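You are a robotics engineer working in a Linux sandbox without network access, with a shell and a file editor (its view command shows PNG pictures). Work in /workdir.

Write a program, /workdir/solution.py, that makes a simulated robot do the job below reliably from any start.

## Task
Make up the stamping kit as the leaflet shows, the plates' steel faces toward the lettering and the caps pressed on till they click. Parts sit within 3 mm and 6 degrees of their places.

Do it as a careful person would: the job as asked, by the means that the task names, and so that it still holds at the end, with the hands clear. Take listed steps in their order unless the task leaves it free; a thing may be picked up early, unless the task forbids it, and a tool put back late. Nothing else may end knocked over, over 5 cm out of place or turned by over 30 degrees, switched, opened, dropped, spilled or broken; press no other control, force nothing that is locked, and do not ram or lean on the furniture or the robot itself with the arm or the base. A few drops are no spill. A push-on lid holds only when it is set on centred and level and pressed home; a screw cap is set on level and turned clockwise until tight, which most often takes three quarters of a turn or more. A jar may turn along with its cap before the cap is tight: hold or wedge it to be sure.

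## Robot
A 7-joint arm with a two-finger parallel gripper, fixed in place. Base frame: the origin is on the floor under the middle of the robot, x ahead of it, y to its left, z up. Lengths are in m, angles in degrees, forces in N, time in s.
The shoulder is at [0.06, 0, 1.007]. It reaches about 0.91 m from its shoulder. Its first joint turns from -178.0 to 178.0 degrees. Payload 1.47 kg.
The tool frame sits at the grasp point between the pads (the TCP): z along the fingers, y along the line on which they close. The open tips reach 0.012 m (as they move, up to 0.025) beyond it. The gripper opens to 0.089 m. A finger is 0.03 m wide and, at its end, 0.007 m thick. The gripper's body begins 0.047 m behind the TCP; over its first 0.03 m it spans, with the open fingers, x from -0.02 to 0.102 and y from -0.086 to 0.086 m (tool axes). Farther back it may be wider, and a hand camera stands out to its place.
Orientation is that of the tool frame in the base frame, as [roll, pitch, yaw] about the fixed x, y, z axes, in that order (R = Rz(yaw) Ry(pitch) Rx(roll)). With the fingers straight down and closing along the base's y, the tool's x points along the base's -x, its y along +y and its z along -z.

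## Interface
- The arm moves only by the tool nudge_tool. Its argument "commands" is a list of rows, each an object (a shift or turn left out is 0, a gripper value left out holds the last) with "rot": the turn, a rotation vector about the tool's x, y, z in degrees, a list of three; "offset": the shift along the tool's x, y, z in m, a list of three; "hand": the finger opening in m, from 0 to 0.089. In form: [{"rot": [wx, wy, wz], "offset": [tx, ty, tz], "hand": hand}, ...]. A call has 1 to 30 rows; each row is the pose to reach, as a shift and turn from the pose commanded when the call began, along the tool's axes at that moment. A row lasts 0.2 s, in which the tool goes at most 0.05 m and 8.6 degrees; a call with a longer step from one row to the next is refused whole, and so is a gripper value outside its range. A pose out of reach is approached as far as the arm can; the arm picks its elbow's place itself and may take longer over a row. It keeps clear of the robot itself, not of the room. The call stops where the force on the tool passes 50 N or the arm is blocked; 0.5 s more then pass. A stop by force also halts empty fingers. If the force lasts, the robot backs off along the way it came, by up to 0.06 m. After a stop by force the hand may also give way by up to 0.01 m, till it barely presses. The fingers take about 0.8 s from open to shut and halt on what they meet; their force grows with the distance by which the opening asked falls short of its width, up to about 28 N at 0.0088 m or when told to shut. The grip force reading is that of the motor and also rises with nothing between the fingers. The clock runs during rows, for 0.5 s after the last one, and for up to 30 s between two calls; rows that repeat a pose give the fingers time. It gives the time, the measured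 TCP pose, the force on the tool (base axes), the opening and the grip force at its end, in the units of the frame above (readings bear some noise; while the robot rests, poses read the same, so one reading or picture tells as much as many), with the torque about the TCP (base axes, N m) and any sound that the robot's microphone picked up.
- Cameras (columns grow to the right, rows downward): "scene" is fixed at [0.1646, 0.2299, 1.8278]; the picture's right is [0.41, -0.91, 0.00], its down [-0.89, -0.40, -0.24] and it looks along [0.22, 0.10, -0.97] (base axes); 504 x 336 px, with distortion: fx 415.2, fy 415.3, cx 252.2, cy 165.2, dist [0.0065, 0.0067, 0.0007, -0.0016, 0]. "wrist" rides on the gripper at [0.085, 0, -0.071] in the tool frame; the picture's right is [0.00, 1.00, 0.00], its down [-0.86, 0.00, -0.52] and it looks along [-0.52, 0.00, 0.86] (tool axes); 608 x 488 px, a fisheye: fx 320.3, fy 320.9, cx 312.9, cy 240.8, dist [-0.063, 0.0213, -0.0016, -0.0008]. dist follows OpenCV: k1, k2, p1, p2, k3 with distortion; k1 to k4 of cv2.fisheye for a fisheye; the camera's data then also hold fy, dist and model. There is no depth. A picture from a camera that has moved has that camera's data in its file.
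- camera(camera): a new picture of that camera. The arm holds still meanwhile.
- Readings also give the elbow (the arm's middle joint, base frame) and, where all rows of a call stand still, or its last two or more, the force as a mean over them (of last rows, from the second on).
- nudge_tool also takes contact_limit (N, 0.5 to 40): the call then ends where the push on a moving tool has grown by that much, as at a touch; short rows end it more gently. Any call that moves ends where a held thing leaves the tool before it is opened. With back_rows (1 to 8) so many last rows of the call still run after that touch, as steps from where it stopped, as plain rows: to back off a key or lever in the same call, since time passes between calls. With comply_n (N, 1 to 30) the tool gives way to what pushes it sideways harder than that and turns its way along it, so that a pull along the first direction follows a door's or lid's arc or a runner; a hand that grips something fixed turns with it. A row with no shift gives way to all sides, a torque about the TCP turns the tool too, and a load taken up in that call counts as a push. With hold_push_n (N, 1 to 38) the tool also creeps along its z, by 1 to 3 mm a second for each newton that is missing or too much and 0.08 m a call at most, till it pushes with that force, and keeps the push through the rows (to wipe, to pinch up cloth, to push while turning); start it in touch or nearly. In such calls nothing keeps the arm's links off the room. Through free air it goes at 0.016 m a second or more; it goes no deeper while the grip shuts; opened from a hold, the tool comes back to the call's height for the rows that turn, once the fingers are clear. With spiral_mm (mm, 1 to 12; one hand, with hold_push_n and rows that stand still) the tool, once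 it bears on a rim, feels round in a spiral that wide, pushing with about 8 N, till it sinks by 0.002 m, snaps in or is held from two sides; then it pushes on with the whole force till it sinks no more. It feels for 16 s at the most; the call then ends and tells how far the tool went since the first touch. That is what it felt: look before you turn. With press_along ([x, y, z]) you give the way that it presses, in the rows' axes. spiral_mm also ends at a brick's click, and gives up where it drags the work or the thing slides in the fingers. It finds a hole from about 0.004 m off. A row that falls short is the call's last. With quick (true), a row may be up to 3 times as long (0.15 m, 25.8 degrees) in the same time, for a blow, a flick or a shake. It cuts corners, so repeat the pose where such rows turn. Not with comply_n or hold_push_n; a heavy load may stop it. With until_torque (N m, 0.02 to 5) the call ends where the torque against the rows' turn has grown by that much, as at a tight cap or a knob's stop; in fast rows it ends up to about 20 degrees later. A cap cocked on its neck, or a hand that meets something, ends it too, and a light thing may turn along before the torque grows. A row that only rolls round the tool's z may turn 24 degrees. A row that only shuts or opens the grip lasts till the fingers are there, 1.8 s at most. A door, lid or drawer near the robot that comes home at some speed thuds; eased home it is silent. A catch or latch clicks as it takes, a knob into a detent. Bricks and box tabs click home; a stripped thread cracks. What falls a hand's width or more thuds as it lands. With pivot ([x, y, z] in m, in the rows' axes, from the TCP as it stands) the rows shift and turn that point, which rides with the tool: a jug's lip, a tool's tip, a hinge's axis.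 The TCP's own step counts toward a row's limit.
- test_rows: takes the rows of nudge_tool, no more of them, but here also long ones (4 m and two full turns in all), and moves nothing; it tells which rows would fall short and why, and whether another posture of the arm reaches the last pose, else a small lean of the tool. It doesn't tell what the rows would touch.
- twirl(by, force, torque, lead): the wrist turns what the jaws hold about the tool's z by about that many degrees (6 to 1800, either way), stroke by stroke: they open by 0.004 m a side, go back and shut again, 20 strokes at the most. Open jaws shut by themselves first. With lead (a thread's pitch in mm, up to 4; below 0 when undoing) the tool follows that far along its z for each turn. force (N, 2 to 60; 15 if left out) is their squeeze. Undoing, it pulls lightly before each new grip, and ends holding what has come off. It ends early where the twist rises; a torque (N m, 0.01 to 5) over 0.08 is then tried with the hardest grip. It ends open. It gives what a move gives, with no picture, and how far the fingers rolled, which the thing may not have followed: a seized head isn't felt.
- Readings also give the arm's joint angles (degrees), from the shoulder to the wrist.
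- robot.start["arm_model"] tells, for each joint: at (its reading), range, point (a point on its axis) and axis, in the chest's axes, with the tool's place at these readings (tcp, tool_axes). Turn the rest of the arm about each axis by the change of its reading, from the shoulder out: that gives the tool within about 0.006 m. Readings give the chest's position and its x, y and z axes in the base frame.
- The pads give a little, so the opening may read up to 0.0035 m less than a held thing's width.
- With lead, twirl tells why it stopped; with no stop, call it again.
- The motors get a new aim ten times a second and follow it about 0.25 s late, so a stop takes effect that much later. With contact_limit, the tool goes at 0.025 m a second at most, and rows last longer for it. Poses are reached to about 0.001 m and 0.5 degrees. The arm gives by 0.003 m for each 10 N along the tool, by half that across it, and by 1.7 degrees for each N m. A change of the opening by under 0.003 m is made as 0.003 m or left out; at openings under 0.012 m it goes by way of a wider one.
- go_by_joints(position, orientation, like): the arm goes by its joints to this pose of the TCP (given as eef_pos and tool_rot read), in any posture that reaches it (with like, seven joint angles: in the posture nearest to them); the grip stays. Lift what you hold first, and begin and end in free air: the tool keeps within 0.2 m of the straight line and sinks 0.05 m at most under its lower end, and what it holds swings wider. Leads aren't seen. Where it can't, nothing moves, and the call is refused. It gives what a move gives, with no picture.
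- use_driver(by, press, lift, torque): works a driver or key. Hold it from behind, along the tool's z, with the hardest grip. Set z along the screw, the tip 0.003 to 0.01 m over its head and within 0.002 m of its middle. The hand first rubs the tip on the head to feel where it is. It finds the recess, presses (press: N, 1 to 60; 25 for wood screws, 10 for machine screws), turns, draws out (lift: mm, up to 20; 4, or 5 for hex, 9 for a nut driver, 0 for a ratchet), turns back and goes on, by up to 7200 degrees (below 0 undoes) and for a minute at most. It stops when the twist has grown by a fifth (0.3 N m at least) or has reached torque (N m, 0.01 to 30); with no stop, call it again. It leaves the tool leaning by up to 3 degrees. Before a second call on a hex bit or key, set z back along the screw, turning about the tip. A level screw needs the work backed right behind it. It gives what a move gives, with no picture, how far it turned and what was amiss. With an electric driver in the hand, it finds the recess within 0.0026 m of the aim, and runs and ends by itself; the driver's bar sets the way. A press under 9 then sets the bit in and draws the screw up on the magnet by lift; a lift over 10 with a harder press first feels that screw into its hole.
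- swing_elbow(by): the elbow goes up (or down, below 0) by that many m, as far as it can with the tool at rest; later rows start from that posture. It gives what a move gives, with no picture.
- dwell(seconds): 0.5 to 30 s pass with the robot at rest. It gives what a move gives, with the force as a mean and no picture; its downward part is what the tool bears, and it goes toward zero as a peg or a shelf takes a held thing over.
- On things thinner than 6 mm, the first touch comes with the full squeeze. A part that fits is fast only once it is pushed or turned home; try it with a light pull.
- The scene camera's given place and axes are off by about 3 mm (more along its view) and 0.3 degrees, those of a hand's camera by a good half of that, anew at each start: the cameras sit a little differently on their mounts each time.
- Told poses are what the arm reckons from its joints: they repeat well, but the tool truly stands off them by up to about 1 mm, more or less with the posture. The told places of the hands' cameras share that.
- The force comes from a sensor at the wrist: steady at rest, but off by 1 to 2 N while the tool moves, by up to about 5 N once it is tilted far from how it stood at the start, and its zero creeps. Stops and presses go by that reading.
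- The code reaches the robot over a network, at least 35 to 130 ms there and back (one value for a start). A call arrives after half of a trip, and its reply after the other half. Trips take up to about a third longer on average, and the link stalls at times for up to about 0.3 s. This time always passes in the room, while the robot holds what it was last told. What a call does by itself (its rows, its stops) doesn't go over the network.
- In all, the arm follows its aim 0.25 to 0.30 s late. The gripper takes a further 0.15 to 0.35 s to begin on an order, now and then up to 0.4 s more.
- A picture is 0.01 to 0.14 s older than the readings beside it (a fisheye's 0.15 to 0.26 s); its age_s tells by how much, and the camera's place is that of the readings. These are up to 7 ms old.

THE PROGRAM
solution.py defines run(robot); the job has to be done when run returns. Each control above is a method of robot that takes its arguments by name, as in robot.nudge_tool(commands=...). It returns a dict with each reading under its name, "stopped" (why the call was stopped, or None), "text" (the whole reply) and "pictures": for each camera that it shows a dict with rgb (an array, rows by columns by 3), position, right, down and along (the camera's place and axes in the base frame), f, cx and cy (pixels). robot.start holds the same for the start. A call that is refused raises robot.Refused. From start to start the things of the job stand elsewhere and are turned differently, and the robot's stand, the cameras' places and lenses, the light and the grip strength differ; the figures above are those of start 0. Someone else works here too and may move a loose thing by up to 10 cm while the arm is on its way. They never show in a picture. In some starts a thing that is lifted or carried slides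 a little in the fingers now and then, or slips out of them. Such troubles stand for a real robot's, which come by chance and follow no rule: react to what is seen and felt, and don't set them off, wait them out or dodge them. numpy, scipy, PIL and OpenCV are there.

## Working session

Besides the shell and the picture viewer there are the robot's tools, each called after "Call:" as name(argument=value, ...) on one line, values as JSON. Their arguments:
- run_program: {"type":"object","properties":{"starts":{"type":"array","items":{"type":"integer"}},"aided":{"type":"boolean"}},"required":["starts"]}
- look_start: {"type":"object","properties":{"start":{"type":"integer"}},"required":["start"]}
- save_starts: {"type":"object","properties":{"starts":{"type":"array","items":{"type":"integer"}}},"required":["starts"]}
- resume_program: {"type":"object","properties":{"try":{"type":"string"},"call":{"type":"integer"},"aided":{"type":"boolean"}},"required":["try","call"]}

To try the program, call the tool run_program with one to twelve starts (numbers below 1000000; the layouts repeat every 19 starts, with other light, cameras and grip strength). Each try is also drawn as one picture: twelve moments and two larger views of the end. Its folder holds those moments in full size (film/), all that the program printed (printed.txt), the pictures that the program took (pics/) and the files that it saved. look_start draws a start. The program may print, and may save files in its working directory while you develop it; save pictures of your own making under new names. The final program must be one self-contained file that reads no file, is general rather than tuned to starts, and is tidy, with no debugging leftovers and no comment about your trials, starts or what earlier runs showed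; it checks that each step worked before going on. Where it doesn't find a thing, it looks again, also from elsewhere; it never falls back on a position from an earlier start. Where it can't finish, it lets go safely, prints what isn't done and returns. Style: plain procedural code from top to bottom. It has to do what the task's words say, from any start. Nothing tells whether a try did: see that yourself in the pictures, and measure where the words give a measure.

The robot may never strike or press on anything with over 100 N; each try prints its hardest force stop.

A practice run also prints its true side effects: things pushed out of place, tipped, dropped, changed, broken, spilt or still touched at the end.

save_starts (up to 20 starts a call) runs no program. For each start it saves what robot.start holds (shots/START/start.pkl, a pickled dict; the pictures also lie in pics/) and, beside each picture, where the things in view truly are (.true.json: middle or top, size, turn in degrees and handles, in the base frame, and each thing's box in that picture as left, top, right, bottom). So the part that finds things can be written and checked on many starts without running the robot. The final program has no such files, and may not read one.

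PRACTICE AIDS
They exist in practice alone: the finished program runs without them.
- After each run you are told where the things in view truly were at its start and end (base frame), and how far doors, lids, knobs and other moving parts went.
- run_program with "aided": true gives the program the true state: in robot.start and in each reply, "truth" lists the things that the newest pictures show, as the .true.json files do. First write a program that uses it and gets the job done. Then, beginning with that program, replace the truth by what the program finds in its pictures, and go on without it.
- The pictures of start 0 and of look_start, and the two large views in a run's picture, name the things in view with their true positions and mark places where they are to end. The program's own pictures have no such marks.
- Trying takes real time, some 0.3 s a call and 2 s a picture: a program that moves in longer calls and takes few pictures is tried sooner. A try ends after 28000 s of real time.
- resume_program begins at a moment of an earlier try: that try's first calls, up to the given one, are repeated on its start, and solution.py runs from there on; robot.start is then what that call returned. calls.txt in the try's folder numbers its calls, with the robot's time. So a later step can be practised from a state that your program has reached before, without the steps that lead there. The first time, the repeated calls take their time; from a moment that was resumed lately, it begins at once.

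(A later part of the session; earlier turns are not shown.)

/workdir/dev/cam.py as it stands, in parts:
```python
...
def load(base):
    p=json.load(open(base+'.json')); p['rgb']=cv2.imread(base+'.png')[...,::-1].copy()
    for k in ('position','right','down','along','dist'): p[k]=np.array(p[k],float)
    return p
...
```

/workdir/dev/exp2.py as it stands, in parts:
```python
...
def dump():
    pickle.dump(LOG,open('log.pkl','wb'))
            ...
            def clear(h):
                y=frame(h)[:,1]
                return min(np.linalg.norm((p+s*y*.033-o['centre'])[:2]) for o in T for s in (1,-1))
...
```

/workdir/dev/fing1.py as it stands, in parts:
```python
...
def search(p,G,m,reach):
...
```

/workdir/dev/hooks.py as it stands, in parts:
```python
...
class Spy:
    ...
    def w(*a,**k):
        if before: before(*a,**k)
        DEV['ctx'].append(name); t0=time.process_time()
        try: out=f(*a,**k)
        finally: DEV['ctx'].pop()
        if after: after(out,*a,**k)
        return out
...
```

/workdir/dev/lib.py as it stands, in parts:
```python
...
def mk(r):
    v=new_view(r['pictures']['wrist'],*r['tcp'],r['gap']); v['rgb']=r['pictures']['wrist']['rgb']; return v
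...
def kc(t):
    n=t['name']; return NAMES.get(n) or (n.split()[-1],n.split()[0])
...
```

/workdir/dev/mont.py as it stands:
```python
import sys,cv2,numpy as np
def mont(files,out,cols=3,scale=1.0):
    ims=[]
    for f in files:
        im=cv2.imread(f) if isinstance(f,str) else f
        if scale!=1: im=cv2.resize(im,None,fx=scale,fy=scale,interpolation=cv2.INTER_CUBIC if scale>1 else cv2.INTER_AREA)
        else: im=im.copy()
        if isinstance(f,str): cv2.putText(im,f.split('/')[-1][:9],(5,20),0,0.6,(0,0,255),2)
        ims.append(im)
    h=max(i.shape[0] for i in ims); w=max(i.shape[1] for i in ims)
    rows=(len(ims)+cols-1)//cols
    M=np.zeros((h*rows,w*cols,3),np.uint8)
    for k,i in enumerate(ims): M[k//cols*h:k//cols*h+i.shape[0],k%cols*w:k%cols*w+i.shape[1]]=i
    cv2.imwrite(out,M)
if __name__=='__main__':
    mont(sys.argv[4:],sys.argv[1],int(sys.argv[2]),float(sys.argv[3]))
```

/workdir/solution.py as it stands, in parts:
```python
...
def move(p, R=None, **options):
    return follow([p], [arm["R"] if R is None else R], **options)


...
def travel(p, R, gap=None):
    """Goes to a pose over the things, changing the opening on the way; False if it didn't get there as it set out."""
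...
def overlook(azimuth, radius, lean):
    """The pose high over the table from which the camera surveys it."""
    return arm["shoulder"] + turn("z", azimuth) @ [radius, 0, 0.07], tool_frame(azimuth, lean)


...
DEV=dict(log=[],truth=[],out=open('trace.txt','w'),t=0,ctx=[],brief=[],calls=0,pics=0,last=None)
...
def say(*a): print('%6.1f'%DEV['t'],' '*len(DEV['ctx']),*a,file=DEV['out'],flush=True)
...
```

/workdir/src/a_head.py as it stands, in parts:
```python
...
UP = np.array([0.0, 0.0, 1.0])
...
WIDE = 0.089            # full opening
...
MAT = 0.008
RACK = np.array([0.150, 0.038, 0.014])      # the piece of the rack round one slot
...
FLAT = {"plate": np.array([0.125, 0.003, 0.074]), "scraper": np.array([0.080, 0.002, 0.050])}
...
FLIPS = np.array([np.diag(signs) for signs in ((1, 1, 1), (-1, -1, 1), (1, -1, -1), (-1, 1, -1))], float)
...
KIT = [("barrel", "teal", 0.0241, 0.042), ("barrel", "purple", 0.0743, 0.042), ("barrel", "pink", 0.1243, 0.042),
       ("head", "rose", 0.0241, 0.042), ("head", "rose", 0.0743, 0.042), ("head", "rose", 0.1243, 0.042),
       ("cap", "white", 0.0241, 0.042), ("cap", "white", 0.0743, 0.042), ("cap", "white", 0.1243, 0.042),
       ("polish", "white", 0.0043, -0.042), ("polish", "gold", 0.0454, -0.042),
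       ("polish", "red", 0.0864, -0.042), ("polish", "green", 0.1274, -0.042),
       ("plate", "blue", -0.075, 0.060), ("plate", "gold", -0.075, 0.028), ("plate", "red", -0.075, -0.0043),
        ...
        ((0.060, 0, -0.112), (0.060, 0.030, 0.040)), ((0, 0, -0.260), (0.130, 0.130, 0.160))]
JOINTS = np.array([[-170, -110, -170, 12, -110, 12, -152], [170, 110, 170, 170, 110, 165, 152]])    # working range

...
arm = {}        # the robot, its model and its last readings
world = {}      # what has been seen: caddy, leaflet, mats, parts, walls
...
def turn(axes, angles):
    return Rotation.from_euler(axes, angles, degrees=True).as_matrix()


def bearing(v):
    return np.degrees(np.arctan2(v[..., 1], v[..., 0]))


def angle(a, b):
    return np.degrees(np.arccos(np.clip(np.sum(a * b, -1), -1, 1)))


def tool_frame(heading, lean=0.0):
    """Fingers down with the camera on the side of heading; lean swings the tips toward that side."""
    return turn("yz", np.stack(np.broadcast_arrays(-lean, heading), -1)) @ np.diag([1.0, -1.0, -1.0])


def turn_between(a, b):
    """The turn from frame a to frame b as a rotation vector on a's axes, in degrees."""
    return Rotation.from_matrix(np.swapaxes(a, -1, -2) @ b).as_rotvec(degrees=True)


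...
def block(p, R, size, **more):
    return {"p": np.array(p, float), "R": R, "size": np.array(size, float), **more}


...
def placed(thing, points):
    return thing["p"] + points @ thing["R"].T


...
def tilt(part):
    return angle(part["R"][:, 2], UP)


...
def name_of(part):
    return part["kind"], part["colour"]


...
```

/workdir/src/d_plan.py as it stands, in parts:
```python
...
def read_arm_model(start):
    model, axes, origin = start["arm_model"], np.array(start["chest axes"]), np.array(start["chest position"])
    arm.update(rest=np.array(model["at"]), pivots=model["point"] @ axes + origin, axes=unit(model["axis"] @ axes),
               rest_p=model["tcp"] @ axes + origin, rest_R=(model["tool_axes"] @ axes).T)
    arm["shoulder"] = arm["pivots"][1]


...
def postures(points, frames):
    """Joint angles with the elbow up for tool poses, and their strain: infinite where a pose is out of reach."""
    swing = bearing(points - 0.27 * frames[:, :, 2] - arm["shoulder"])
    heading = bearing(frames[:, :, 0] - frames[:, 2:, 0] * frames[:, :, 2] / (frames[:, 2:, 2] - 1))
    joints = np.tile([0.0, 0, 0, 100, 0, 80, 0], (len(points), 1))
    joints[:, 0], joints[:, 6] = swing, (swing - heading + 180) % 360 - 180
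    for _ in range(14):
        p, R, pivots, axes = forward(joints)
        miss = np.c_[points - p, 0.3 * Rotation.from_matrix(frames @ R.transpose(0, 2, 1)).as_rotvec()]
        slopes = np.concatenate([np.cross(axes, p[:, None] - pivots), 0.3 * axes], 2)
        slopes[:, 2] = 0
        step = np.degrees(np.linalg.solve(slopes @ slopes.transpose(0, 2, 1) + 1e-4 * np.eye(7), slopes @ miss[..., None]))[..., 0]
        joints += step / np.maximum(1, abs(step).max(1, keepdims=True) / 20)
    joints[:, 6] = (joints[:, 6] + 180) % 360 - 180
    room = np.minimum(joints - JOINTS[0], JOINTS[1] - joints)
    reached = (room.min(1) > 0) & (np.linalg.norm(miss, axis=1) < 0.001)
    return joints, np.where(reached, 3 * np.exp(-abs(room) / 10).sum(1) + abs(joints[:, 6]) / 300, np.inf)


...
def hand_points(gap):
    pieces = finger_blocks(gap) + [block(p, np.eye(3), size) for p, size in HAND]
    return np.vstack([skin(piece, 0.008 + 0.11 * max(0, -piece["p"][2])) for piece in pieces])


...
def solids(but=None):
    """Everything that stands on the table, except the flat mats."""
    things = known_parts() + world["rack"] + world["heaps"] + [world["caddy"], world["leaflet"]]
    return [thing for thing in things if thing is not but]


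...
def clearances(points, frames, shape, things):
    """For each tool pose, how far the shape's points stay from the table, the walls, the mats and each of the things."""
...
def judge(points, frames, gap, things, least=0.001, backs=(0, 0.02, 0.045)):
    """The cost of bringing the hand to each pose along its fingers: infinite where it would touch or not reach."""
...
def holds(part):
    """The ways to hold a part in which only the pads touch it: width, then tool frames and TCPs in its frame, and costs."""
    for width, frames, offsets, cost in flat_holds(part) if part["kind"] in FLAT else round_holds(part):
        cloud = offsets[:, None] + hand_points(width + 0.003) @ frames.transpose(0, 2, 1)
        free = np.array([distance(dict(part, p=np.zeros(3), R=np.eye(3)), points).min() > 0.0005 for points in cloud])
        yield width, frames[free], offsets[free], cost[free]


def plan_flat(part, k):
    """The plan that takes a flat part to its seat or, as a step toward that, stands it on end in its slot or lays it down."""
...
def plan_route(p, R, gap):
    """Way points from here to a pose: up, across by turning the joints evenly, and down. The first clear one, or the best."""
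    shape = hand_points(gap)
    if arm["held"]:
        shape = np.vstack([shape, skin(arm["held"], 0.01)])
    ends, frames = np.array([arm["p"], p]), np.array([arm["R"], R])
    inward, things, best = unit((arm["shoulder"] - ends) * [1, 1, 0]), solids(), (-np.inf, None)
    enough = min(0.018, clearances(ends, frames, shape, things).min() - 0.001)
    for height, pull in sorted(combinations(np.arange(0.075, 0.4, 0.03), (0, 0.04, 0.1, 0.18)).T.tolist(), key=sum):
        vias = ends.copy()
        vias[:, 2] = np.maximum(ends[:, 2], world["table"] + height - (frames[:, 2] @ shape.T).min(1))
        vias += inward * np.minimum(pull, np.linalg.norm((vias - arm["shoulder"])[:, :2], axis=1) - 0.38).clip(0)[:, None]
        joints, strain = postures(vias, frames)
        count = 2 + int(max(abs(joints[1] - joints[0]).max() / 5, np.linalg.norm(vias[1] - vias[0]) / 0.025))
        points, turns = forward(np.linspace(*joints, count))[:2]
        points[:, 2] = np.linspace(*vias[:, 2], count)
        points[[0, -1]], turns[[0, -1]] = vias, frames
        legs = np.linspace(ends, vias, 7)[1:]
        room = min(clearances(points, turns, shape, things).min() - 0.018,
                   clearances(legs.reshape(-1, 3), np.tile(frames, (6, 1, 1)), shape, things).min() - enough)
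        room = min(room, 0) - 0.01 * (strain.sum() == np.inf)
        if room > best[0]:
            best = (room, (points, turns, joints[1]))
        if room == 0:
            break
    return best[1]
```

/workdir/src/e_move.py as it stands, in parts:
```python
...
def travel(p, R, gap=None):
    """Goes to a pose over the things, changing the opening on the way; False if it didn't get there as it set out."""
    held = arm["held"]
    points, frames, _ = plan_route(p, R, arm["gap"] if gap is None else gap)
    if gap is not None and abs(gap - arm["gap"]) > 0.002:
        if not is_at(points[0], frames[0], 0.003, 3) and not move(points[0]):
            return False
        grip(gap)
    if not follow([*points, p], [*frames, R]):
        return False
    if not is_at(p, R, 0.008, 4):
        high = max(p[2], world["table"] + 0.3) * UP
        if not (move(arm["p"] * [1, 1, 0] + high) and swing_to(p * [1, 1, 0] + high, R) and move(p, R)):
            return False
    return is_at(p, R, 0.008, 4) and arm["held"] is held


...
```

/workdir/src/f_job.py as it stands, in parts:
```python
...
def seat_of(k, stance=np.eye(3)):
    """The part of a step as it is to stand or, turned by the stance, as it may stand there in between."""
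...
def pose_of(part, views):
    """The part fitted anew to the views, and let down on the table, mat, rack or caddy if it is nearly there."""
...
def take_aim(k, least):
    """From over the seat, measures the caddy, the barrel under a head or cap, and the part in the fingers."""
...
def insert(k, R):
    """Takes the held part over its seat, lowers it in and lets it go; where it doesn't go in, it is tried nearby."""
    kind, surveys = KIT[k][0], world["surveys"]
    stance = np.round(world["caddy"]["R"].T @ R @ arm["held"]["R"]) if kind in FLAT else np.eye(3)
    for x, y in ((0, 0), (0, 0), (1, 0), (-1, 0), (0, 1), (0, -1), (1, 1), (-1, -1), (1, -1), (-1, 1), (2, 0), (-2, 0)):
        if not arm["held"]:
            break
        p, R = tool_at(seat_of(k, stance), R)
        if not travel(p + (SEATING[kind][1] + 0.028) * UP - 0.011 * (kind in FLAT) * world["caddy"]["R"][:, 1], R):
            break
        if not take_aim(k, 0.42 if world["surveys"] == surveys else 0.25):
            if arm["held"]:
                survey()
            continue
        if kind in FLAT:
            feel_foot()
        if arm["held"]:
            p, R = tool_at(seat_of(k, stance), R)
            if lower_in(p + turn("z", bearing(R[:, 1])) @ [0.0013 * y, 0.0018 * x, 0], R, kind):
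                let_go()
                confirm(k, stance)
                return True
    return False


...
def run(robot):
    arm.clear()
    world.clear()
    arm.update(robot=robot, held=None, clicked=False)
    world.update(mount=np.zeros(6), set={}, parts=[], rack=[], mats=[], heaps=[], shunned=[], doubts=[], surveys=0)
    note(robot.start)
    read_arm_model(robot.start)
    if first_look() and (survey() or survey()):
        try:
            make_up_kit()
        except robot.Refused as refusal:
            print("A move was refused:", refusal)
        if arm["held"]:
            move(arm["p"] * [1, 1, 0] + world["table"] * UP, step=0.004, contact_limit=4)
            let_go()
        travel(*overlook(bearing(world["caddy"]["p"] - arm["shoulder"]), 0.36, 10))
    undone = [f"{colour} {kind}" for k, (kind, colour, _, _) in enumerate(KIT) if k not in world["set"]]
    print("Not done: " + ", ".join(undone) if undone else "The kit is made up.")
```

```bash
cd /workdir && cat > dev/mkcases.py <<'E'
# saves, for runs with a dropped flat, the world after the first examine that follows the drop
exec(open('/workdir/dev/lib.py').read())
import os
out=pickle.load(open('/workdir/dev/cases.pkl','rb')) if os.path.exists('/workdir/dev/cases.pkl') else {}
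for d in sorted(glob.glob('/workdir/runs/'+sys.argv[1])):
    s=int(d.split('start')[1]); L=pickle.load(open(d+'/log.pkl','rb')); n=0
    for i,(c,r) in enumerate(L):
        if c!='world': continue
        n+=1
        if n!=2: continue
        world.clear(); arm.clear(); read_arm_model(pickle.load(open('/workdir/shots/%d/start.pkl'%(s%19),'rb'))); arm.update(held=None,gap=WIDE)
        world.update(r); world['doubts']=[]; world['rack']=[block([*q["p"][:2],world["table"]+MAT+.007],turn("z",bearing(q["R"][:,0])),RACK) for q in r["rack"]]
        R=[]
        for c2,r2 in L[i+1:]:
            if c2=='world' or not ('examine' in c2 or 'look_closely' in c2) or len(R)==3: break
            R.append(r2)
        if not R: continue
        V=[mk(q) for q in R]; T=R[-1]['truth']
        world['parts']=[p for p in world['parts'] if p['kind'] in FLAT]
        for k in range(13): world['set'][k]=seat_of(k)
        odd=[t for t in T if kc(t)[0] in FLAT and t['tilt']>12]
        if not odd: continue
        part=[p for p in world['parts'] if name_of(p)==kc(odd[0])]
        if not part: continue
        part=part[0]
        for _ in range(2): part.update(pose_of(part,V))
        print(d,name_of(part),'err',(part['p']-odd[0]['centre'])*1e3,tilt(part),odd[0]['tilt'],part['match'])
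        out[d.split('/')[-1]]=(s,name_of(part),pickle.loads(pickle.dumps(world)))
pickle.dump(out,open('/workdir/dev/cases.pkl','wb'))
E
python3 dev/mkcases.py '021_*'; python3 dev/mkcases.py '018_*'
cat > dev/why.py <<'E'
exec(open('/workdir/dev/lib.py').read())
import re
for name,(s,nm,W) in pickle.load(open('/workdir/dev/cases.pkl','rb')).items():
    if not re.search(sys.argv[1],name): continue
    world.clear(); arm.clear(); read_arm_model(pickle.load(open('/workdir/shots/%d/start.pkl'%(s%19),'rb'))); arm.update(held=None,gap=WIDE); world.update(W)
    part=[p for p in world['parts'] if name_of(p)==nm][0]; k=[i for i,x in enumerate(KIT) if x[:2]==nm][0]
    print(name,nm,'tilt %.0f'%tilt(part),'z',part['p'][2]-world['table'],'plan %.1f'%plan_flat(part,k)[0])
    things=solids(part); names=['table','wall','mat','mat']+[t.get('colour','')+t.get('kind','') or 'rack' if t is not world['caddy'] else 'caddy' for t in things]
    for width,frames,offsets,cost in holds(part):
        R=part['R']@frames; ok=R[:,2,2]<-0.2; R=R[ok]; P=placed(part,offsets[ok])
        if not len(P): print('  w',width,'none steep'); continue
        st=postures(P,R)[1]; G=np.min([clearances(P-b*R[:,:,2],R,hand_points(width+.009),things) for b in (0,.02,.045)],0)
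        m=np.where(st<np.inf,G.min(1),-1); o=np.argsort(-m)[:4]
        print('  w',width,len(P),'reach',(st<np.inf).sum(),'free',(m>.0005).sum(),[('%.1f'%(m[i]*1e3),names[G[i].argmin()],'%.0f'%angle(R[i,:,2],-UP)) for i in o])
E
python3 dev/why.py .
```

```text
/workdir/runs/021_start110 ('scraper', 'orange') err [0.18 0.35 0.91] 89.01015104183578 90 0.7179570429493801
/workdir/runs/021_start112 ('plate', 'red') err [-1.26 -0.13 -0.2 ] 90.60825980754255 90 0.720245923418011
/workdir/runs/021_start113 ('plate', 'blue') err [0.18 0.12 0.68] 68.72381221553312 70 0.7177978590828498
021_start110 ('scraper', 'orange') tilt 89 z 0.023506763086494242 plan inf
  w 0.002 none steep
  w 0.05 110 reach 96 free 91 [('1.7', 'rack', '10'), ('1.7', 'rack', '10'), ('1.7', 'rack', '10'), ('1.7', 'rack', '10')]
021_start112 ('plate', 'red') tilt 91 z 0.024127471745458595 plan inf
  w 0.003 none steep
  w 0.074 110 reach 104 free 43 [('14.0', 'caddy', '45'), ('9.9', 'rack', '10'), ('9.4', 'goldplate', '20'), ('8.8', 'caddy', '32')]
021_start113 ('plate', 'blue') tilt 69 z 0.0370677574961118 plan inf
  w 0.003 386 reach 118 free 0 [('-20.0', 'wall', '72'), ('-20.0', 'wall', '75'), ('-20.0', 'wall', '72'), ('-20.0', 'wall', '72')]
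  w 0.074 110 reach 48 free 6 [('8.2', 'caddy', '60'), ('6.1', 'redplate', '49'), ('2.7', 'redplate', '38'), ('2.7', 'redplate', '38')]
```

```bash
cd /workdir && cat >> dev/why.py <<'E'
    ways=list(holds(part)); widths=np.concatenate([np.full(len(w[1]),w[0]) for w in ways]); frames,offsets,worry=(np.concatenate([w[n] for w in ways]) for n in (1,2,3))
    def costs(thing):
        cost,R=np.full(len(widths),np.inf),thing['R']@frames
        for width,*_ in ways:
            some=(widths==width)&(R[:,2,2]<-.3); cost[some]=judge(placed(thing,offsets[some]),R[some],width+.009,solids(part),.0005)
        return cost
    mat=world['mats'][1]; lying=turn("x", 90 * np.sign(part["R"][2, 1] + 1e-9))
    ends=[('take',part)]+[('seat%d'%i,seat_of(k,f)) for i,f in enumerate(FLIPS[:1 if nm[0]=='plate' else 4])]+[('end%d'%i,seat_of(k,turn('y',90)@f)) for i,f in enumerate(FLIPS)]+[('mat%d'%y,dict(part,p=mat['p']+UP*(MAT+part['size'][1])/2,R=turn('z',y)@lying)) for y in range(0,360,90)]
    C=np.array([costs(e)<np.inf for _,e in ends]); print('   ',[e[0] for e in ends]); print((C[:,None]&C[None]).sum(2))
E
python3 dev/why.py .
```

```text
021_start110 ('scraper', 'orange') tilt 89 z 0.023506763086494242 plan inf
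  w 0.002 none steep
  w 0.05 110 reach 96 free 91 [('1.7', 'rack', '10'), ('1.7', 'rack', '10'), ('1.7', 'rack', '10'), ('1.7', 'rack', '10')]
    ['take', 'seat0', 'seat1', 'seat2', 'seat3', 'end0', 'end1', 'end2', 'end3', 'mat0', 'mat90', 'mat180', 'mat270']
[[ 91   0   0   0   0   6   1   0  13  24  80  24  85]
 [  0  70   0   0   0   0   0   0   0   0   0   0   0]
 [  0   0  70   0   0   0   0   0   0   0   0   0   0]
 [  0   0   0  70   0   0   0   0   0   0   0   0   0]
 [  0   0   0   0  70   0   0   0   0   0   0   0   0]
 [  6   0   0   0   0 113   0   4   0   0  12   0   9]
 [  1   0   0   0   0   0 113   0   4   0   0   0   1]
 [  0   0   0   0   0   4   0 113   0   0   1   0   0]
 [ 13   0   0   0   0   0   4   0 113   0   9   0  12]
 [ 24   0   0   0   0   0   0   0   0  24  24   0  24]
 [ 80   0   0   0   0  12   0   1   9  24  89  24  84]
 [ 24   0   0   0   0   0   0   0   0   0  24  24  24]
 [ 85   0   0   0   0   9   1   0  12  24  84  24  89]]
021_start112 ('plate', 'red') tilt 91 z 0.024127471745458595 plan inf
  w 0.003 none steep
  w 0.074 110 reach 104 free 43 [('14.0', 'caddy', '45'), ('9.9', 'rack', '10'), ('9.4', 'goldplate', '20'), ('8.8', 'caddy', '32')]
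    ['take', 'seat0', 'end0', 'end1', 'end2', 'end3', 'mat0', 'mat90', 'mat180', 'mat270']
[[ 43   0   0   0   0   0  12  40  14  39]
 [  0 304  76  66  80  70   0   0   0   0]
 [  0  76 450   0 446   0   0   0   0   0]
 [  0  66   0 450   0 446   0   0   0   0]
 [  0  80 446   0 450   0   0   0   0   0]
 [  0  70   0 446   0 450   0   0   0   0]
 [ 12   0   0   0   0   0  23  23   0  23]
 [ 40   0   0   0   0   0  23  76  23  62]
 [ 14   0   0   0   0   0   0  23  23  23]
 [ 39   0   0   0   0   0  23  62  23  76]]
021_start113 ('plate', 'blue') tilt 69 z 0.0370677574961118 plan inf
  w 0.003 386 reach 118 free 0 [('-20.0', 'wall', '72'), ('-20.0', 'wall', '75'), ('-20.0', 'wall', '72'), ('-20.0', 'wall', '72')]
  w 0.074 110 reach 48 free 6 [('8.2', 'caddy', '60'), ('6.1', 'redplate', '49'), ('2.7', 'redplate', '38'), ('2.7', 'redplate', '38')]
    ['take', 'seat0', 'end0', 'end1', 'end2', 'end3', 'mat0', 'mat90', 'mat180', 'mat270']
[[  6   0   0   0   0   0   0   0   1   6]
 [  0 321  60  39  64  43   0   0   0   0]
 [  0  60 429   0 416   0   0   0   0   0]
 [  0  39   0 429   0 416   0   0   0   0]
 [  0  64 416   0 429   0   0   0   0   0]
 [  0  43   0 416   0 429   0   0   0   0]
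 [  0   0   0   0   0   0  17  17   0  13]
 [  0   0   0   0   0   0  17  66  13  42]
 [  1   0   0   0   0   0   0  13  17  17]
 [  6   0   0   0   0   0  13  42  17  66]]
```

```bash
cd /workdir && cat >> dev/why.py <<'E'
    def blockers(thing,sel):
        R=thing['R']@frames[sel]; P=placed(thing,offsets[sel]); ok=R[:,2,2]<-.3; R=R[ok]; P=P[ok]; w=widths[sel][0]
        if not len(P): return 'none steep'
        st=postures(P,R)[1]; G=np.min([clearances(P-b*R[:,:,2],R,hand_points(w+.009),things) for b in (0,.02,.045)],0); m=G.min(1)
        o=np.argsort(-m)[:4]
        return len(P),'reach',int((st<np.inf).sum()),'free',int((m>.0005).sum()),[('%.1f'%(m[i]*1e3),names[G[i].argmin()],'%.0f'%angle(R[i,:,2],-UP),bool(st[i]<np.inf)) for i in o]
    for nme,e in ends:
        if nme.startswith('end'): print('   ',nme,blockers(e,widths>.01))
    if nm[0]=='scraper': print('   seat with end-holds',blockers(ends[1][1],(widths<.01)&C[5:9].any(0)))
E
python3 dev/why.py . | grep -v '^ \[\|^\[\['
```

```text
021_start110 ('scraper', 'orange') tilt 89 z 0.023506763086494242 plan inf
  w 0.002 none steep
  w 0.05 110 reach 96 free 91 [('1.7', 'rack', '10'), ('1.7', 'rack', '10'), ('1.7', 'rack', '10'), ('1.7', 'rack', '10')]
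    ['take', 'seat0', 'seat1', 'seat2', 'seat3', 'end0', 'end1', 'end2', 'end3', 'mat0', 'mat90', 'mat180', 'mat270']
    end0 (80, 'reach', 66, 'free', 20, [('41.3', 'redplate', '45', True), ('41.3', 'redplate', '45', True), ('41.1', 'redplate', '32', True), ('41.1', 'redplate', '32', True)])
    end1 (80, 'reach', 66, 'free', 20, [('41.3', 'redplate', '45', True), ('41.3', 'redplate', '45', True), ('41.1', 'redplate', '32', True), ('41.1', 'redplate', '32', True)])
    end2 (80, 'reach', 66, 'free', 20, [('41.3', 'redplate', '45', True), ('41.3', 'redplate', '45', True), ('41.1', 'redplate', '32', True), ('41.1', 'redplate', '32', True)])
    end3 (80, 'reach', 66, 'free', 20, [('41.3', 'redplate', '45', True), ('41.3', 'redplate', '45', True), ('41.1', 'redplate', '32', True), ('41.1', 'redplate', '32', True)])
   seat with end-holds (100, 'reach', 0, 'free', 23, [('12.8', 'redplate', '70', False), ('9.4', 'redplate', '58', False), ('9.3', 'redplate', '58', False), ('9.1', 'redplate', '45', False)])
021_start112 ('plate', 'red') tilt 91 z 0.024127471745458595 plan inf
  w 0.003 none steep
  w 0.074 110 reach 104 free 43 [('14.0', 'caddy', '45'), ('9.9', 'rack', '10'), ('9.4', 'goldplate', '20'), ('8.8', 'caddy', '32')]
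    ['take', 'seat0', 'end0', 'end1', 'end2', 'end3', 'mat0', 'mat90', 'mat180', 'mat270']
    end0 (80, 'reach', 0, 'free', 33, [('50.0', 'mat', '32', False), ('50.0', 'mat', '32', False), ('38.0', 'whitepolish', '45', False), ('38.0', 'whitepolish', '45', False)])
    end1 (80, 'reach', 0, 'free', 33, [('50.0', 'mat', '32', False), ('50.0', 'mat', '32', False), ('38.0', 'whitepolish', '45', False), ('38.0', 'whitepolish', '45', False)])
    end2 (80, 'reach', 0, 'free', 33, [('50.0', 'mat', '32', False), ('50.0', 'mat', '32', False), ('38.0', 'whitepolish', '45', False), ('38.0', 'whitepolish', '45', False)])
    end3 (80, 'reach', 0, 'free', 33, [('50.0', 'mat', '32', False), ('50.0', 'mat', '32', False), ('38.0', 'whitepolish', '45', False), ('38.0', 'whitepolish', '45', False)])
021_start113 ('plate', 'blue') tilt 69 z 0.0370677574961118 plan inf
  w 0.003 386 reach 118 free 0 [('-20.0', 'wall', '72'), ('-20.0', 'wall', '75'), ('-20.0', 'wall', '72'), ('-20.0', 'wall', '72')]
  w 0.074 110 reach 48 free 6 [('8.2', 'caddy', '60'), ('6.1', 'redplate', '49'), ('2.7', 'redplate', '38'), ('2.7', 'redplate', '38')]
    ['take', 'seat0', 'end0', 'end1', 'end2', 'end3', 'mat0', 'mat90', 'mat180', 'mat270']
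    end0 (80, 'reach', 0, 'free', 28, [('50.0', 'mat', '32', False), ('50.0', 'mat', '32', False), ('41.4', 'whitecap', '45', False), ('41.4', 'whitecap', '45', False)])
    end1 (80, 'reach', 0, 'free', 28, [('50.0', 'mat', '32', False), ('50.0', 'mat', '32', False), ('41.4', 'whitecap', '45', False), ('41.4', 'whitecap', '45', False)])
    end2 (80, 'reach', 0, 'free', 28, [('50.0', 'mat', '32', False), ('50.0', 'mat', '32', False), ('41.4', 'whitecap', '45', False), ('41.4', 'whitecap', '45', False)])
    end3 (80, 'reach', 0, 'free', 28, [('50.0', 'mat', '32', False), ('50.0', 'mat', '32', False), ('41.4', 'whitecap', '45', False), ('41.4', 'whitecap', '45', False)])
```

```bash
cd /workdir; python3 -c "
import pickle,numpy as np
s=pickle.load(open('shots/0/start.pkl','rb')); 
for k,v in s['arm_model'].items(): print(k,np.round(v,3).tolist() if not isinstance(v,str) else v)"
```

```text
at [71.81, -52.84, -48.06, 124.27, -36.52, 95.79, -146.22]
range [[-175.0, 175.0], [-116.0, 118.0], [-175.0, 175.0], [-3.0, 181.0], [-175.0, 175.0], [-95.0, 178.0], [-175.0, 175.0]]
point [[0.06, 0.0, 0.0], [0.06, 0.0, 0.0], [-0.013, -0.222, 0.177], [0.031, -0.214, 0.205], [0.335, -0.067, 0.301], [0.335, -0.067, 0.301], [0.398, -0.025, 0.204]]
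axis [[0.0, 0.0, 1.0], [-0.95, 0.312, 0.0], [-0.249, -0.757, 0.604], [-0.495, 0.636, 0.593], [0.828, 0.552, 0.1], [-0.554, 0.832, 0.001], [-0.001, 0.0, -1.0]]Traceback (most recent call last):
  File "<string>", line 4, in <module>
    for k,v in s['arm_model'].items(): print(k,np.round(v,3).tolist() if not isinstance(v,str) else v)
                                               ~~~~~~~~^^^^^
    return _wrapfunc(a, 'round', decimals=decimals, out=out)
    return _wrapit(obj, method, *args, **kwds)
    result = getattr(arr, method)(*args, **kwds)
numpy._core._exceptions._UFuncOutputCastingError: Cannot cast ufunc 'multiply' output from dtype('float64') to dtype('bool') with casting rule 'same_kind'
```

```bash
cd /workdir && cat > /tmp/r.py <<'E'
exec(open('/workdir/dev/lib.py').read())
read_arm_model(pickle.load(open('/workdir/shots/0/start.pkl','rb')))
JOINTS[0,5]=-85; JOINTS[:,4]=[-170,170]
np.set_printoptions(precision=0)
for r in (0.45,0.6,0.7):
  for hd,name in ((0,'cam far'),(180,'cam near')):
    for az in (0,15,40):
      out=''
      for lean in (32,45,58,70):
        R=tool_frame(az+hd,lean if hd==0 else -lean); J,s=postures(np.array([[r,0,.84]]),R[None]); out+=' %s%s'%(J[0][[0,4,5,6]].round(),'' if s[0]<np.inf else 'X')
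      print(r,name,az,out)
print('sideways lean (fingers close across it)')
for r in (0.45,0.6):
    for az in (0,15,40):
      out=''
      for lean in (32,45,58,70):
        R=tool_frame(az,lean)@turn('z',90); J,s=postures(np.array([[r,0,.84]]),R[None]); out+=' %s%s'%(J[0][[0,4,5,6]].round(),'' if s[0]<np.inf else 'X')
      print(r,az,out)
E
python3 /tmp/r.py
```

```text
0.45 cam far 0  [ -0.  -0. -12.   0.] [ -0.  -0. -41.   0.]X [ -0.  -0. -74.  -0.]X [  -0.   -0. -100.   -0.]X
0.45 cam far 15  [  9.  92.   3. -97.] [   1.  138.   15. -149.] [  -6.  147.   34. -163.]X [ -13.  148.   56. -171.]X
0.45 cam far 40  [  -4.   69.   23. -106.] [ -10.   92.   33. -133.] [ -20.  102.   49. -150.] [ -28.  105.   64. -162.]X
0.45 cam near 0  [  -0.   -0.  -12. -180.]X [  -0.   -0.  -41. -180.]X [  -0.   -0.  -74. -180.]X [  -0.   -0. -100.  180.]X
0.45 cam near 15  [ 9. 92.  3. 83.] [  1. 138.  15.  31.] [ -6. 147.  34.  17.] [-13. 148.  56.   9.]
0.45 cam near 40  [-4. 69. 23. 74.] [-10.  92.  33.  47.] [-20. 102.  49.  30.] [-28. 105.  64.  18.]
0.6 cam far 0  [ 0.  0. -5. -0.] [ -0.  -0. -29.   0.] [ -0.  -0. -53.   0.] [ -0.  -0. -74.   0.]
0.6 cam far 15  [  5.  65.   6. -74.] [   2.  126.   11. -136.] [  -3.  147.   28. -160.]X [  -7.  152.   48. -168.]X
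0.6 cam far 40  [ -3.  60.  25. -96.] [  -7.   88.   31. -124.] [ -12.  104.   43. -143.] [ -17.  112.   58. -154.]X
0.6 cam near 0  [  0.   0.  -5. 180.]X [  -0.   -0.  -29. -180.]X [  -0.   -0.  -53. -180.]X [  -0.   -0.  -74. -180.]X
0.6 cam near 15  [  5.  65.   6. 106.] [  2. 126.  11.  44.] [ -3. 147.  29.  20.] [ -7. 152.  48.  12.]
0.6 cam near 40  [-3. 60. 25. 84.] [-7. 88. 31. 56.] [-12. 104.  43.  37.] [-17. 112.  58.  26.]
0.7 cam far 0  [-0.  0.  4. -0.] [ -0.  -0. -19.   0.] [ -0.  -0. -41.   0.] [ -0.  -0. -60.   0.]
0.7 cam far 15  [  2.  42.  11. -52.] [   3.  105.    9. -114.] [  -1.  140.   22. -151.] [  -4.  151.   40. -164.]X
0.7 cam far 40  [ -4.  49.  29. -84.] [  -5.   78.   31. -112.] [  -9.   99.   40. -133.] [ -13.  110.   53. -146.]
0.7 cam near 0  [ -0.   0.   4. 180.]X [  -0.   -0.  -19. -180.]X [  -0.   -0.  -41. -180.]X [  -0.   -0.  -60. -180.]X
0.7 cam near 15  [  2.  42.  11. 128.] [  3. 105.   9.  66.] [ -1. 141.  22.  29.] [ -4. 151.  40.  16.]
0.7 cam near 40  [-4. 49. 29. 96.] [-5. 78. 31. 68.] [-9. 99. 40. 47.] [-13. 110.  53.  34.]
sideways lean (fingers close across it)
0.45 0  [ -0.  -0. -12.  90.] [ -0.  -0. -41.  90.]X [ -0.  -0. -74.  90.]X [  -0.   -0. -100.   90.]X
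0.45 15  [ 9. 92.  3. -7.] [  1. 138.  15. -59.] [ -6. 147.  34. -73.] [-13. 148.  56. -81.]
0.45 40  [ -4.  69.  23. -16.] [-10.  92.  33. -43.] [-20. 102.  49. -60.] [-28. 105.  64. -72.]
0.6 0  [ 0.  0. -5. 90.] [ -0.  -0. -29.  90.] [ -0.  -0. -53.  90.] [ -0.  -0. -74.  90.]
0.6 15  [ 5. 65.  6. 16.] [  2. 126.  11. -46.] [ -3. 147.  29. -70.] [ -7. 152.  48. -78.]
0.6 40  [-3. 60. 25. -6.] [ -7.  88.  31. -34.] [-12. 104.  43. -53.] [-17. 112.  58. -64.]
```

```bash
cd /workdir && cp -r src src_v3 && python3 - <<'E'
def sub(f,a,b):
    s=open(f).read(); assert s.count(a)==1,(f,a,s.count(a)); open(f,'w').write(s.replace(a,b))
sub('src/a_head.py','JOINTS = np.array([[-170, -110, -170, 12, -110, 12, -152], [170, 110, 170, 170, 110, 165, 152]])    # working range',
 'JOINTS = np.array([[-170, -110, -170, 12, -160, -80, -152], [170, 110, 170, 170, 160, 165, 152]])   # working range')
sub('src/d_plan.py','''    return joints, np.where(reached, 3 * np.exp(-abs(room) / 10).sum(1) + abs(joints[:, 6]) / 300, np.inf)''',
'''    awkward = np.maximum(40 - joints[:, 5], abs(joints[:, 4]) - 80).clip(0, 40) ** 2 / 160     # the wrist is straight or turned over
    return joints, np.where(reached, 3 * np.exp(-abs(room) / 10).sum(1) + abs(joints[:, 6]) / 300 + awkward, np.inf)''')
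E
python3 dev/why.py . | grep -v '^ \[\|^\[\[\|^    '
cat > dev/exp_lean.py <<'E'

# ---- experiment: visit strongly leaning poses
RNG=np.random.default_rng(int(time.time()*1e3)%100000)
def make_up_kit():
    b=bearing(world['caddy']['p']-arm['shoulder']); n=0
    while n<14:
        r=RNG.uniform(.42,.66); az=RNG.uniform(-45,45); lean=RNG.choice([32,45,58,70]); spin=RNG.choice([0,180])
        p=arm['shoulder']*[1,1,0]+turn('z',b)@[r-.06,0,.93]; R=tool_frame(b+az+spin,lean*(1 if spin==0 else -1))
        J,s=postures(p[None],R[None])
        if judge(p[None],R[None],.02,solids(),.02)[0]==np.inf or (J[0,5]>12 and abs(J[0,4])<110): continue
        n+=1; DEV['brief']=[]; ok=travel(p,R); j=np.array(DEV['last']['joint angles']); el=DEV['last']['elbow']
        ok2=move(p-.03*UP,R,step=.005); e=np.linalg.norm(arm['p']-p+.03*UP)*1e3,np.linalg.norm(turn_between(arm['R'],R)); move(p,R)
        q,Q=overlook(b,.42,0); ok3=travel(q-.1*UP,Q); j2=np.array(DEV['last']['joint angles'])
        print('r%.2f az%.0f l%d s%d'%(r,az,lean,spin),J[0,4:].astype(int),ok,j[2:].astype(int),'ez%.2f e%.1f/%.1f'%(el[2],*e),ok3,j2[[2,4]].astype(int),''.join(x[0] for x in DEV['brief']))
    raise SystemError('end')
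def verdict(): pass
E
dev/build.sh; cat dev/exp_lean.py >> solution.py
```

```text
021_start110 ('scraper', 'orange') tilt 89 z 0.023506763086494242 plan 114.5
  w 0.002 none steep
  w 0.05 110 reach 96 free 91 [('1.7', 'rack', '10'), ('1.7', 'rack', '10'), ('1.7', 'rack', '10'), ('1.7', 'rack', '10')]
   seat with end-holds (176, 'reach', 29, 'free', 27, [('12.8', 'redplate', '70', False), ('9.4', 'redplate', '58', False), ('9.3', 'redplate', '58', False), ('9.1', 'redplate', '45', False)])
021_start112 ('plate', 'red') tilt 91 z 0.024127471745458595 plan 73.4
  w 0.003 none steep
  w 0.074 110 reach 104 free 43 [('14.0', 'caddy', '45'), ('9.9', 'rack', '10'), ('9.4', 'goldplate', '20'), ('8.8', 'caddy', '32')]
021_start113 ('plate', 'blue') tilt 69 z 0.0370677574961118 plan 29.1
  w 0.003 386 reach 354 free 16 [('3.9', 'mat', '69'), ('3.9', 'mat', '69'), ('3.1', 'mat', '69'), ('3.1', 'mat', '69')]
  w 0.074 110 reach 48 free 6 [('8.2', 'caddy', '60'), ('6.1', 'redplate', '49'), ('2.7', 'redplate', '38'), ('2.7', 'redplate', '38')]
1657 solution.py
```

Call:
run_program(starts=[112,103], aided=true)

```text
start 112: the program ran to its end; ended at 313 s after 116 calls; force stops 0; side effects: none; picture: runs/022_start112/film.png
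truly, at the start (base frame, m): stamping caddy middle [0.539, 0.399, 0.755], turned -48.0 degrees; teal stamper barrel middle [0.758, 0.221, 0.768], turned -45.0 degrees; silicone head middle [0.605, 0.197, 0.761], turned 26.0 degrees; purple stamper barrel middle [0.8, 0.178, 0.768], turned -45.0 degrees; silicone head middle [0.67, 0.107, 0.761], turned 31.0 degrees; pink stamper barrel middle [0.716, 0.263, 0.768], turned -45.0 degrees; silicone head middle [0.713, 0.091, 0.761], turned -45.0 degrees; white mini polish middle [0.366, 0.514, 0.777], turned -32.0 degrees; gold mini polish middle [0.169, 0.639, 0.753], turned -134.0 degrees; red mini polish middle [0.381, 0.42, 0.753], turned 40.0 degrees; green mini polish middle [0.235, 0.536, 0.777], turned -45.0 degrees; blue backed plate middle [0.334, 0.602, 0.785], turned -45.0 degrees; yellow backed plate middle [0.382, 0.651, 0.785], turned -45.0 degrees; red backed plate middle [0.358, 0.626, 0.785], turned -45.0 degrees; plain scraper middle [0.31, 0.578, 0.773], turned -45.0 degrees; stamper cap middle [0.672, 0.219, 0.762], turned -45.0 degrees
truly, at the end (base frame, m): stamping caddy middle [0.539, 0.399, 0.755], turned -48.0 degrees; teal stamper barrel middle [0.758, 0.221, 0.768], turned -45.0 degrees; silicone head middle [0.605, 0.197, 0.761], turned 26.0 degrees; purple stamper barrel middle [0.8, 0.178, 0.768], turned -45.0 degrees; silicone head middle [0.67, 0.107, 0.761], turned 31.0 degrees; pink stamper barrel middle [0.716, 0.263, 0.768], turned -45.0 degrees; silicone head middle [0.713, 0.091, 0.761], turned -45.0 degrees; white mini polish middle [0.366, 0.514, 0.777], turned -32.0 degrees; gold mini polish middle [0.169, 0.639, 0.753], turned -134.0 degrees; red mini polish middle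 [0.381, 0.42, 0.753], turned 40.0 degrees; green mini polish middle [0.235, 0.536, 0.777], turned -45.0 degrees; blue backed plate middle [0.334, 0.602, 0.785], turned -45.0 degrees; yellow backed plate middle [0.382, 0.651, 0.785], turned -45.0 degrees; red backed plate middle [0.358, 0.626, 0.785], turned -45.0 degrees; plain scraper middle [0.31, 0.578, 0.773], turned -45.0 degrees; stamper cap middle [0.672, 0.219, 0.762], turned -45.0 degrees
r0.52 az-19 l45 s180 [-88  10 -80] True [ 24 150 -83   4 -83] ez1.30 e0.2/0.2 True [25  5] 
r0.59 az-23 l58 s0 [-116   25  133] True [  38  137 -116   24  133] ez1.30 e0.8/0.2 True [24  4] 
r0.60 az-23 l70 s180 [-131   39  -29] True [  32  139 -131   41  -30] ez1.30 e0.9/0.3 True [26  5] 
r0.55 az-5 l45 s180 [-112   -3  -70] True [  27  135 -117   -5  -64] ez1.30 e1.1/0.3 True [25  4] 
r0.57 az25 l58 s180 [113  26  47] True [ 20 140 114  27  47] ez1.30 e0.3/0.2 True [27  5] 
r0.61 az15 l58 s180 [132  17  38] True [ 26 130 133  16  36] ez1.30 e0.4/0.3 True [25  5] 
r0.65 az14 l58 s0 [ 131   15 -139] True [  19  122  134   12 -145] ez1.29 e0.6/0.2 True [27  6] 
r0.63 az10 l45 s180 [87  2 90] True [ 31 127  85  -1  90] ez1.29 e1.3/0.3 True [31  6] 
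r0.55 az17 l58 s0 [ 129   19 -140] True [  22  145  128   22 -137] ez1.30 e1.2/0.2 True [30  6] 
r0.60 az18 l45 s0 [ 85  10 -96] True [ 26 134  84  10 -95] ez1.30 e1.0/0.3 True [28  5] 
r0.56 az-2 l32 s0 [-5  9  6] True [ 29 145  10   9  -5] ez1.30 e0.5/0.2 True [28  5] 
r0.53 az32 l70 s0 [ 114   49 -145] True [   9  151  114   50 -144] ez1.30 e1.1/0.3 True [27  5] 
r0.59 az12 l58 s0 [ 140   15 -147] True [  20  135  139   15 -146] ez1.30 e0.8/0.2 True [30  6] 
r0.59 az23 l70 s180 [130  40  29] True [ 23 141 130  40  29] ez1.30 e1.1/0.2 True [28  6] 

cpu 25 real 234 sim 313 calls 116 pics 13

start 103: the program ran to its end; ended at 312 s after 118 calls; force stops 0; side effects: none; picture: runs/022_start103/film.png
truly, at the start (base frame, m): stamping caddy middle [0.44, -0.095, 0.755], turned -90.0 degrees; teal stamper barrel middle [0.492, -0.38, 0.768], turned -90.0 degrees; silicone head middle [0.331, -0.287, 0.761], turned 139.0 degrees; purple stamper barrel middle [0.492, -0.44, 0.768], turned -90.0 degrees; silicone head middle [0.266, -0.384, 0.754], turned -100.0 degrees; pink stamper barrel middle [0.492, -0.32, 0.768], turned -90.0 degrees; silicone head middle [0.342, -0.453, 0.761], turned -40.0 degrees; white mini polish middle [0.323, 0.056, 0.769], turned 85.0 degrees; gold mini polish middle [0.405, 0.349, 0.754], turned -16.0 degrees; red mini polish middle [0.389, 0.145, 0.777], turned 97.0 degrees; green mini polish middle [0.34, 0.217, 0.777], turned -90.0 degrees; blue backed plate middle [0.457, 0.194, 0.785], turned -90.0 degrees; yellow backed plate middle [0.525, 0.193, 0.785], turned -90.0 degrees; red backed plate middle [0.491, 0.194, 0.785], turned -90.0 degrees; plain scraper middle [0.423, 0.194, 0.773], turned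 -90.0 degrees; stamper cap middle [0.43, -0.32, 0.762], turned -90.0 degrees
truly, at the end (base frame, m): stamping caddy middle [0.44, -0.095, 0.755], turned -90.0 degrees; teal stamper barrel middle [0.492, -0.38, 0.768], turned -90.0 degrees; silicone head middle [0.331, -0.287, 0.761], turned 139.0 degrees; purple stamper barrel middle [0.492, -0.44, 0.768], turned -90.0 degrees; silicone head middle [0.266, -0.384, 0.754], turned -100.0 degrees; pink stamper barrel middle [0.492, -0.32, 0.768], turned -90.0 degrees; silicone head middle [0.342, -0.453, 0.761], turned -40.0 degrees; white mini polish middle [0.323, 0.056, 0.769], turned 85.0 degrees; gold mini polish middle [0.405, 0.349, 0.754], turned -16.0 degrees; red mini polish middle [0.389, 0.145, 0.777], turned 97.0 degrees; green mini polish middle [0.34, 0.217, 0.777], turned -90.0 degrees; blue backed plate middle [0.457, 0.194, 0.785], turned -90.0 degrees; yellow backed plate middle [0.525, 0.193, 0.785], turned -90.0 degrees; red backed plate middle [0.491, 0.194, 0.785], turned -90.0 degrees; plain scraper middle [0.423, 0.194, 0.773], turned -90.0 degrees; stamper cap middle [0.43, -0.32, 0.762], turned -90.0 degrees
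r0.61 az36 l70 s0 [ 110   49 -141] True [ -31  135  111   53 -140] ez1.29 e0.7/0.3 True [-19  -3] 
r0.59 az-19 l70 s180 [-138   37  -25] True [ -12  142 -138   37  -26] ez1.30 e0.2/0.0 True [-17  -3] 
r0.49 az24 l70 s0 [ 125   43 -148] True [ -44  157  127   30 -160] ez1.29 e0.8/0.2 True [-21  -4] 
r0.52 az-5 l32 s0 [-13  10  17] True [-16 150 -26  11  27] ez1.30 e0.5/0.2 True [-20  -4] 
r0.50 az15 l58 s180 [133  18  37] True [-28 150 141  12  22] ez1.30 e0.5/0.1 True [-22  -4] 
r0.54 az-11 l70 s180 [-155   33  -15] True [ -14  152 -155   34  -18] ez1.30 e0.7/0.1 True [-23  -4] 
r0.61 az-19 l70 s180 [-138   37  -26] True [ -16  138 -138   36  -25] ez1.30 e0.6/0.2 True [-24  -4] 
r0.49 az22 l58 s180 [116  24  46] True [-31 153 121  14  35] ez1.30 e0.7/0.4 True [-22  -4] 
r0.49 az12 l45 s180 [95  2 81] True [-24 152  97  -5  76] ez1.30 e0.3/0.1 True [-19  -4] 
r0.63 az-18 l70 s180 [-139   35  -26] True [ -15  132 -140   34  -24] ez1.29 e0.7/0.3 True [-20  -4] 
r0.49 az-17 l45 s0 [-89   7  97] True [-12 154 -92  12  98] ez1.30 e1.0/0.3 True [-20  -4] 
r0.57 az2 l58 s0 [ -4 -39   1] True [  2 156  -4 -38   1] ez1.29 e0.8/0.2 True [-13  -2] 
r0.53 az-17 l58 s180 [-128   20  -39] True [  -7  148 -127   21  -40] ez1.30 e0.4/0.3 True [-12  -2] 
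r0.55 az-15 l45 s0 [-91   7  99] True [ -6 142 -92   7  99] ez1.30 e0.6/0.3 True [-11  -2] 

cpu 27 real 238 sim 312 calls 118 pics 13
```

```bash
cd /workdir && python3 - <<'E'
def sub(f,a,b):
    s=open(f).read(); assert s.count(a)==1,(f,a,s.count(a)); open(f,'w').write(s.replace(a,b))
sub('src/d_plan.py','(np.linalg.norm(miss, axis=1) < 0.001)','(np.linalg.norm(miss, axis=1) < 0.001) & (pivots[:, 5, 2] > world["table"] + 0.14)')
sub('src/f_job.py','world.update(mount=np.zeros(6), set={}','world.update(mount=np.zeros(6), table=0.0, set={}')
sub('src/f_job.py','take_aim(k, 0.42 if','take_aim(k, 0.36 if')
sub('src/d_plan.py','best = (room, (points, turns, joints[1]))','best = (room, (points, turns))')
sub('src/e_move.py','points, frames, _ = plan_route','points, frames = plan_route')
E
python3 dev/why.py . | grep -v '^ \[\|^\[\[\|^    ' | grep plan
cat > dev/exp_drop2.py <<'E'

# ---- experiment: whole job, with parts let fall on their way
RNG=np.random.default_rng(int(time.time()*1e3)%100000)
DROP=dict(left=None)
real_step=do_step
def do_step(k):
    p=PFLAT if k>12 else PROUND
    DROP['left']=(int(RNG.integers(4,14)) if RNG.random()<.7 else int(RNG.integers(14,26))) if RNG.random()<p and k not in DROP else None
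    DROP[k]=1
    return real_step(k)
real_nudge=nudge
def nudge(rows,**o):
    if DROP['left'] is not None and arm['held'] and not o and rows[-1]:
        n=DROP['left']
        if len(rows)<n: DROP['left']-=len(rows)
        else:
            DROP['left']=None; w=arm['width']; n=max(n-2,1)
            real_nudge(rows[:n-1]+[dict(r,hand=min(w+.008,.089)) for r in (rows+rows[-1:]*3)[n-1:n+2]]); say('DROPPED',arm['p']*1e3); DEV['brief'].append('DROP')
            real_nudge([{}]*3); real_nudge([{'hand':0.0}]); real_nudge([{}]*5); arm['stopped']='dropped'
            return
    real_nudge(rows,**o)
PFLAT,PROUND=.6,.1
E
dev/build.sh; cat dev/exp_drop2.py >> solution.py
```

```text
021_start110 ('scraper', 'orange') tilt 89 z 0.023506763086494242 plan inf
021_start112 ('plate', 'red') tilt 91 z 0.024127471745458595 plan 76.2
021_start113 ('plate', 'blue') tilt 69 z 0.0370677574961118 plan 29.1
1657 solution.py
```

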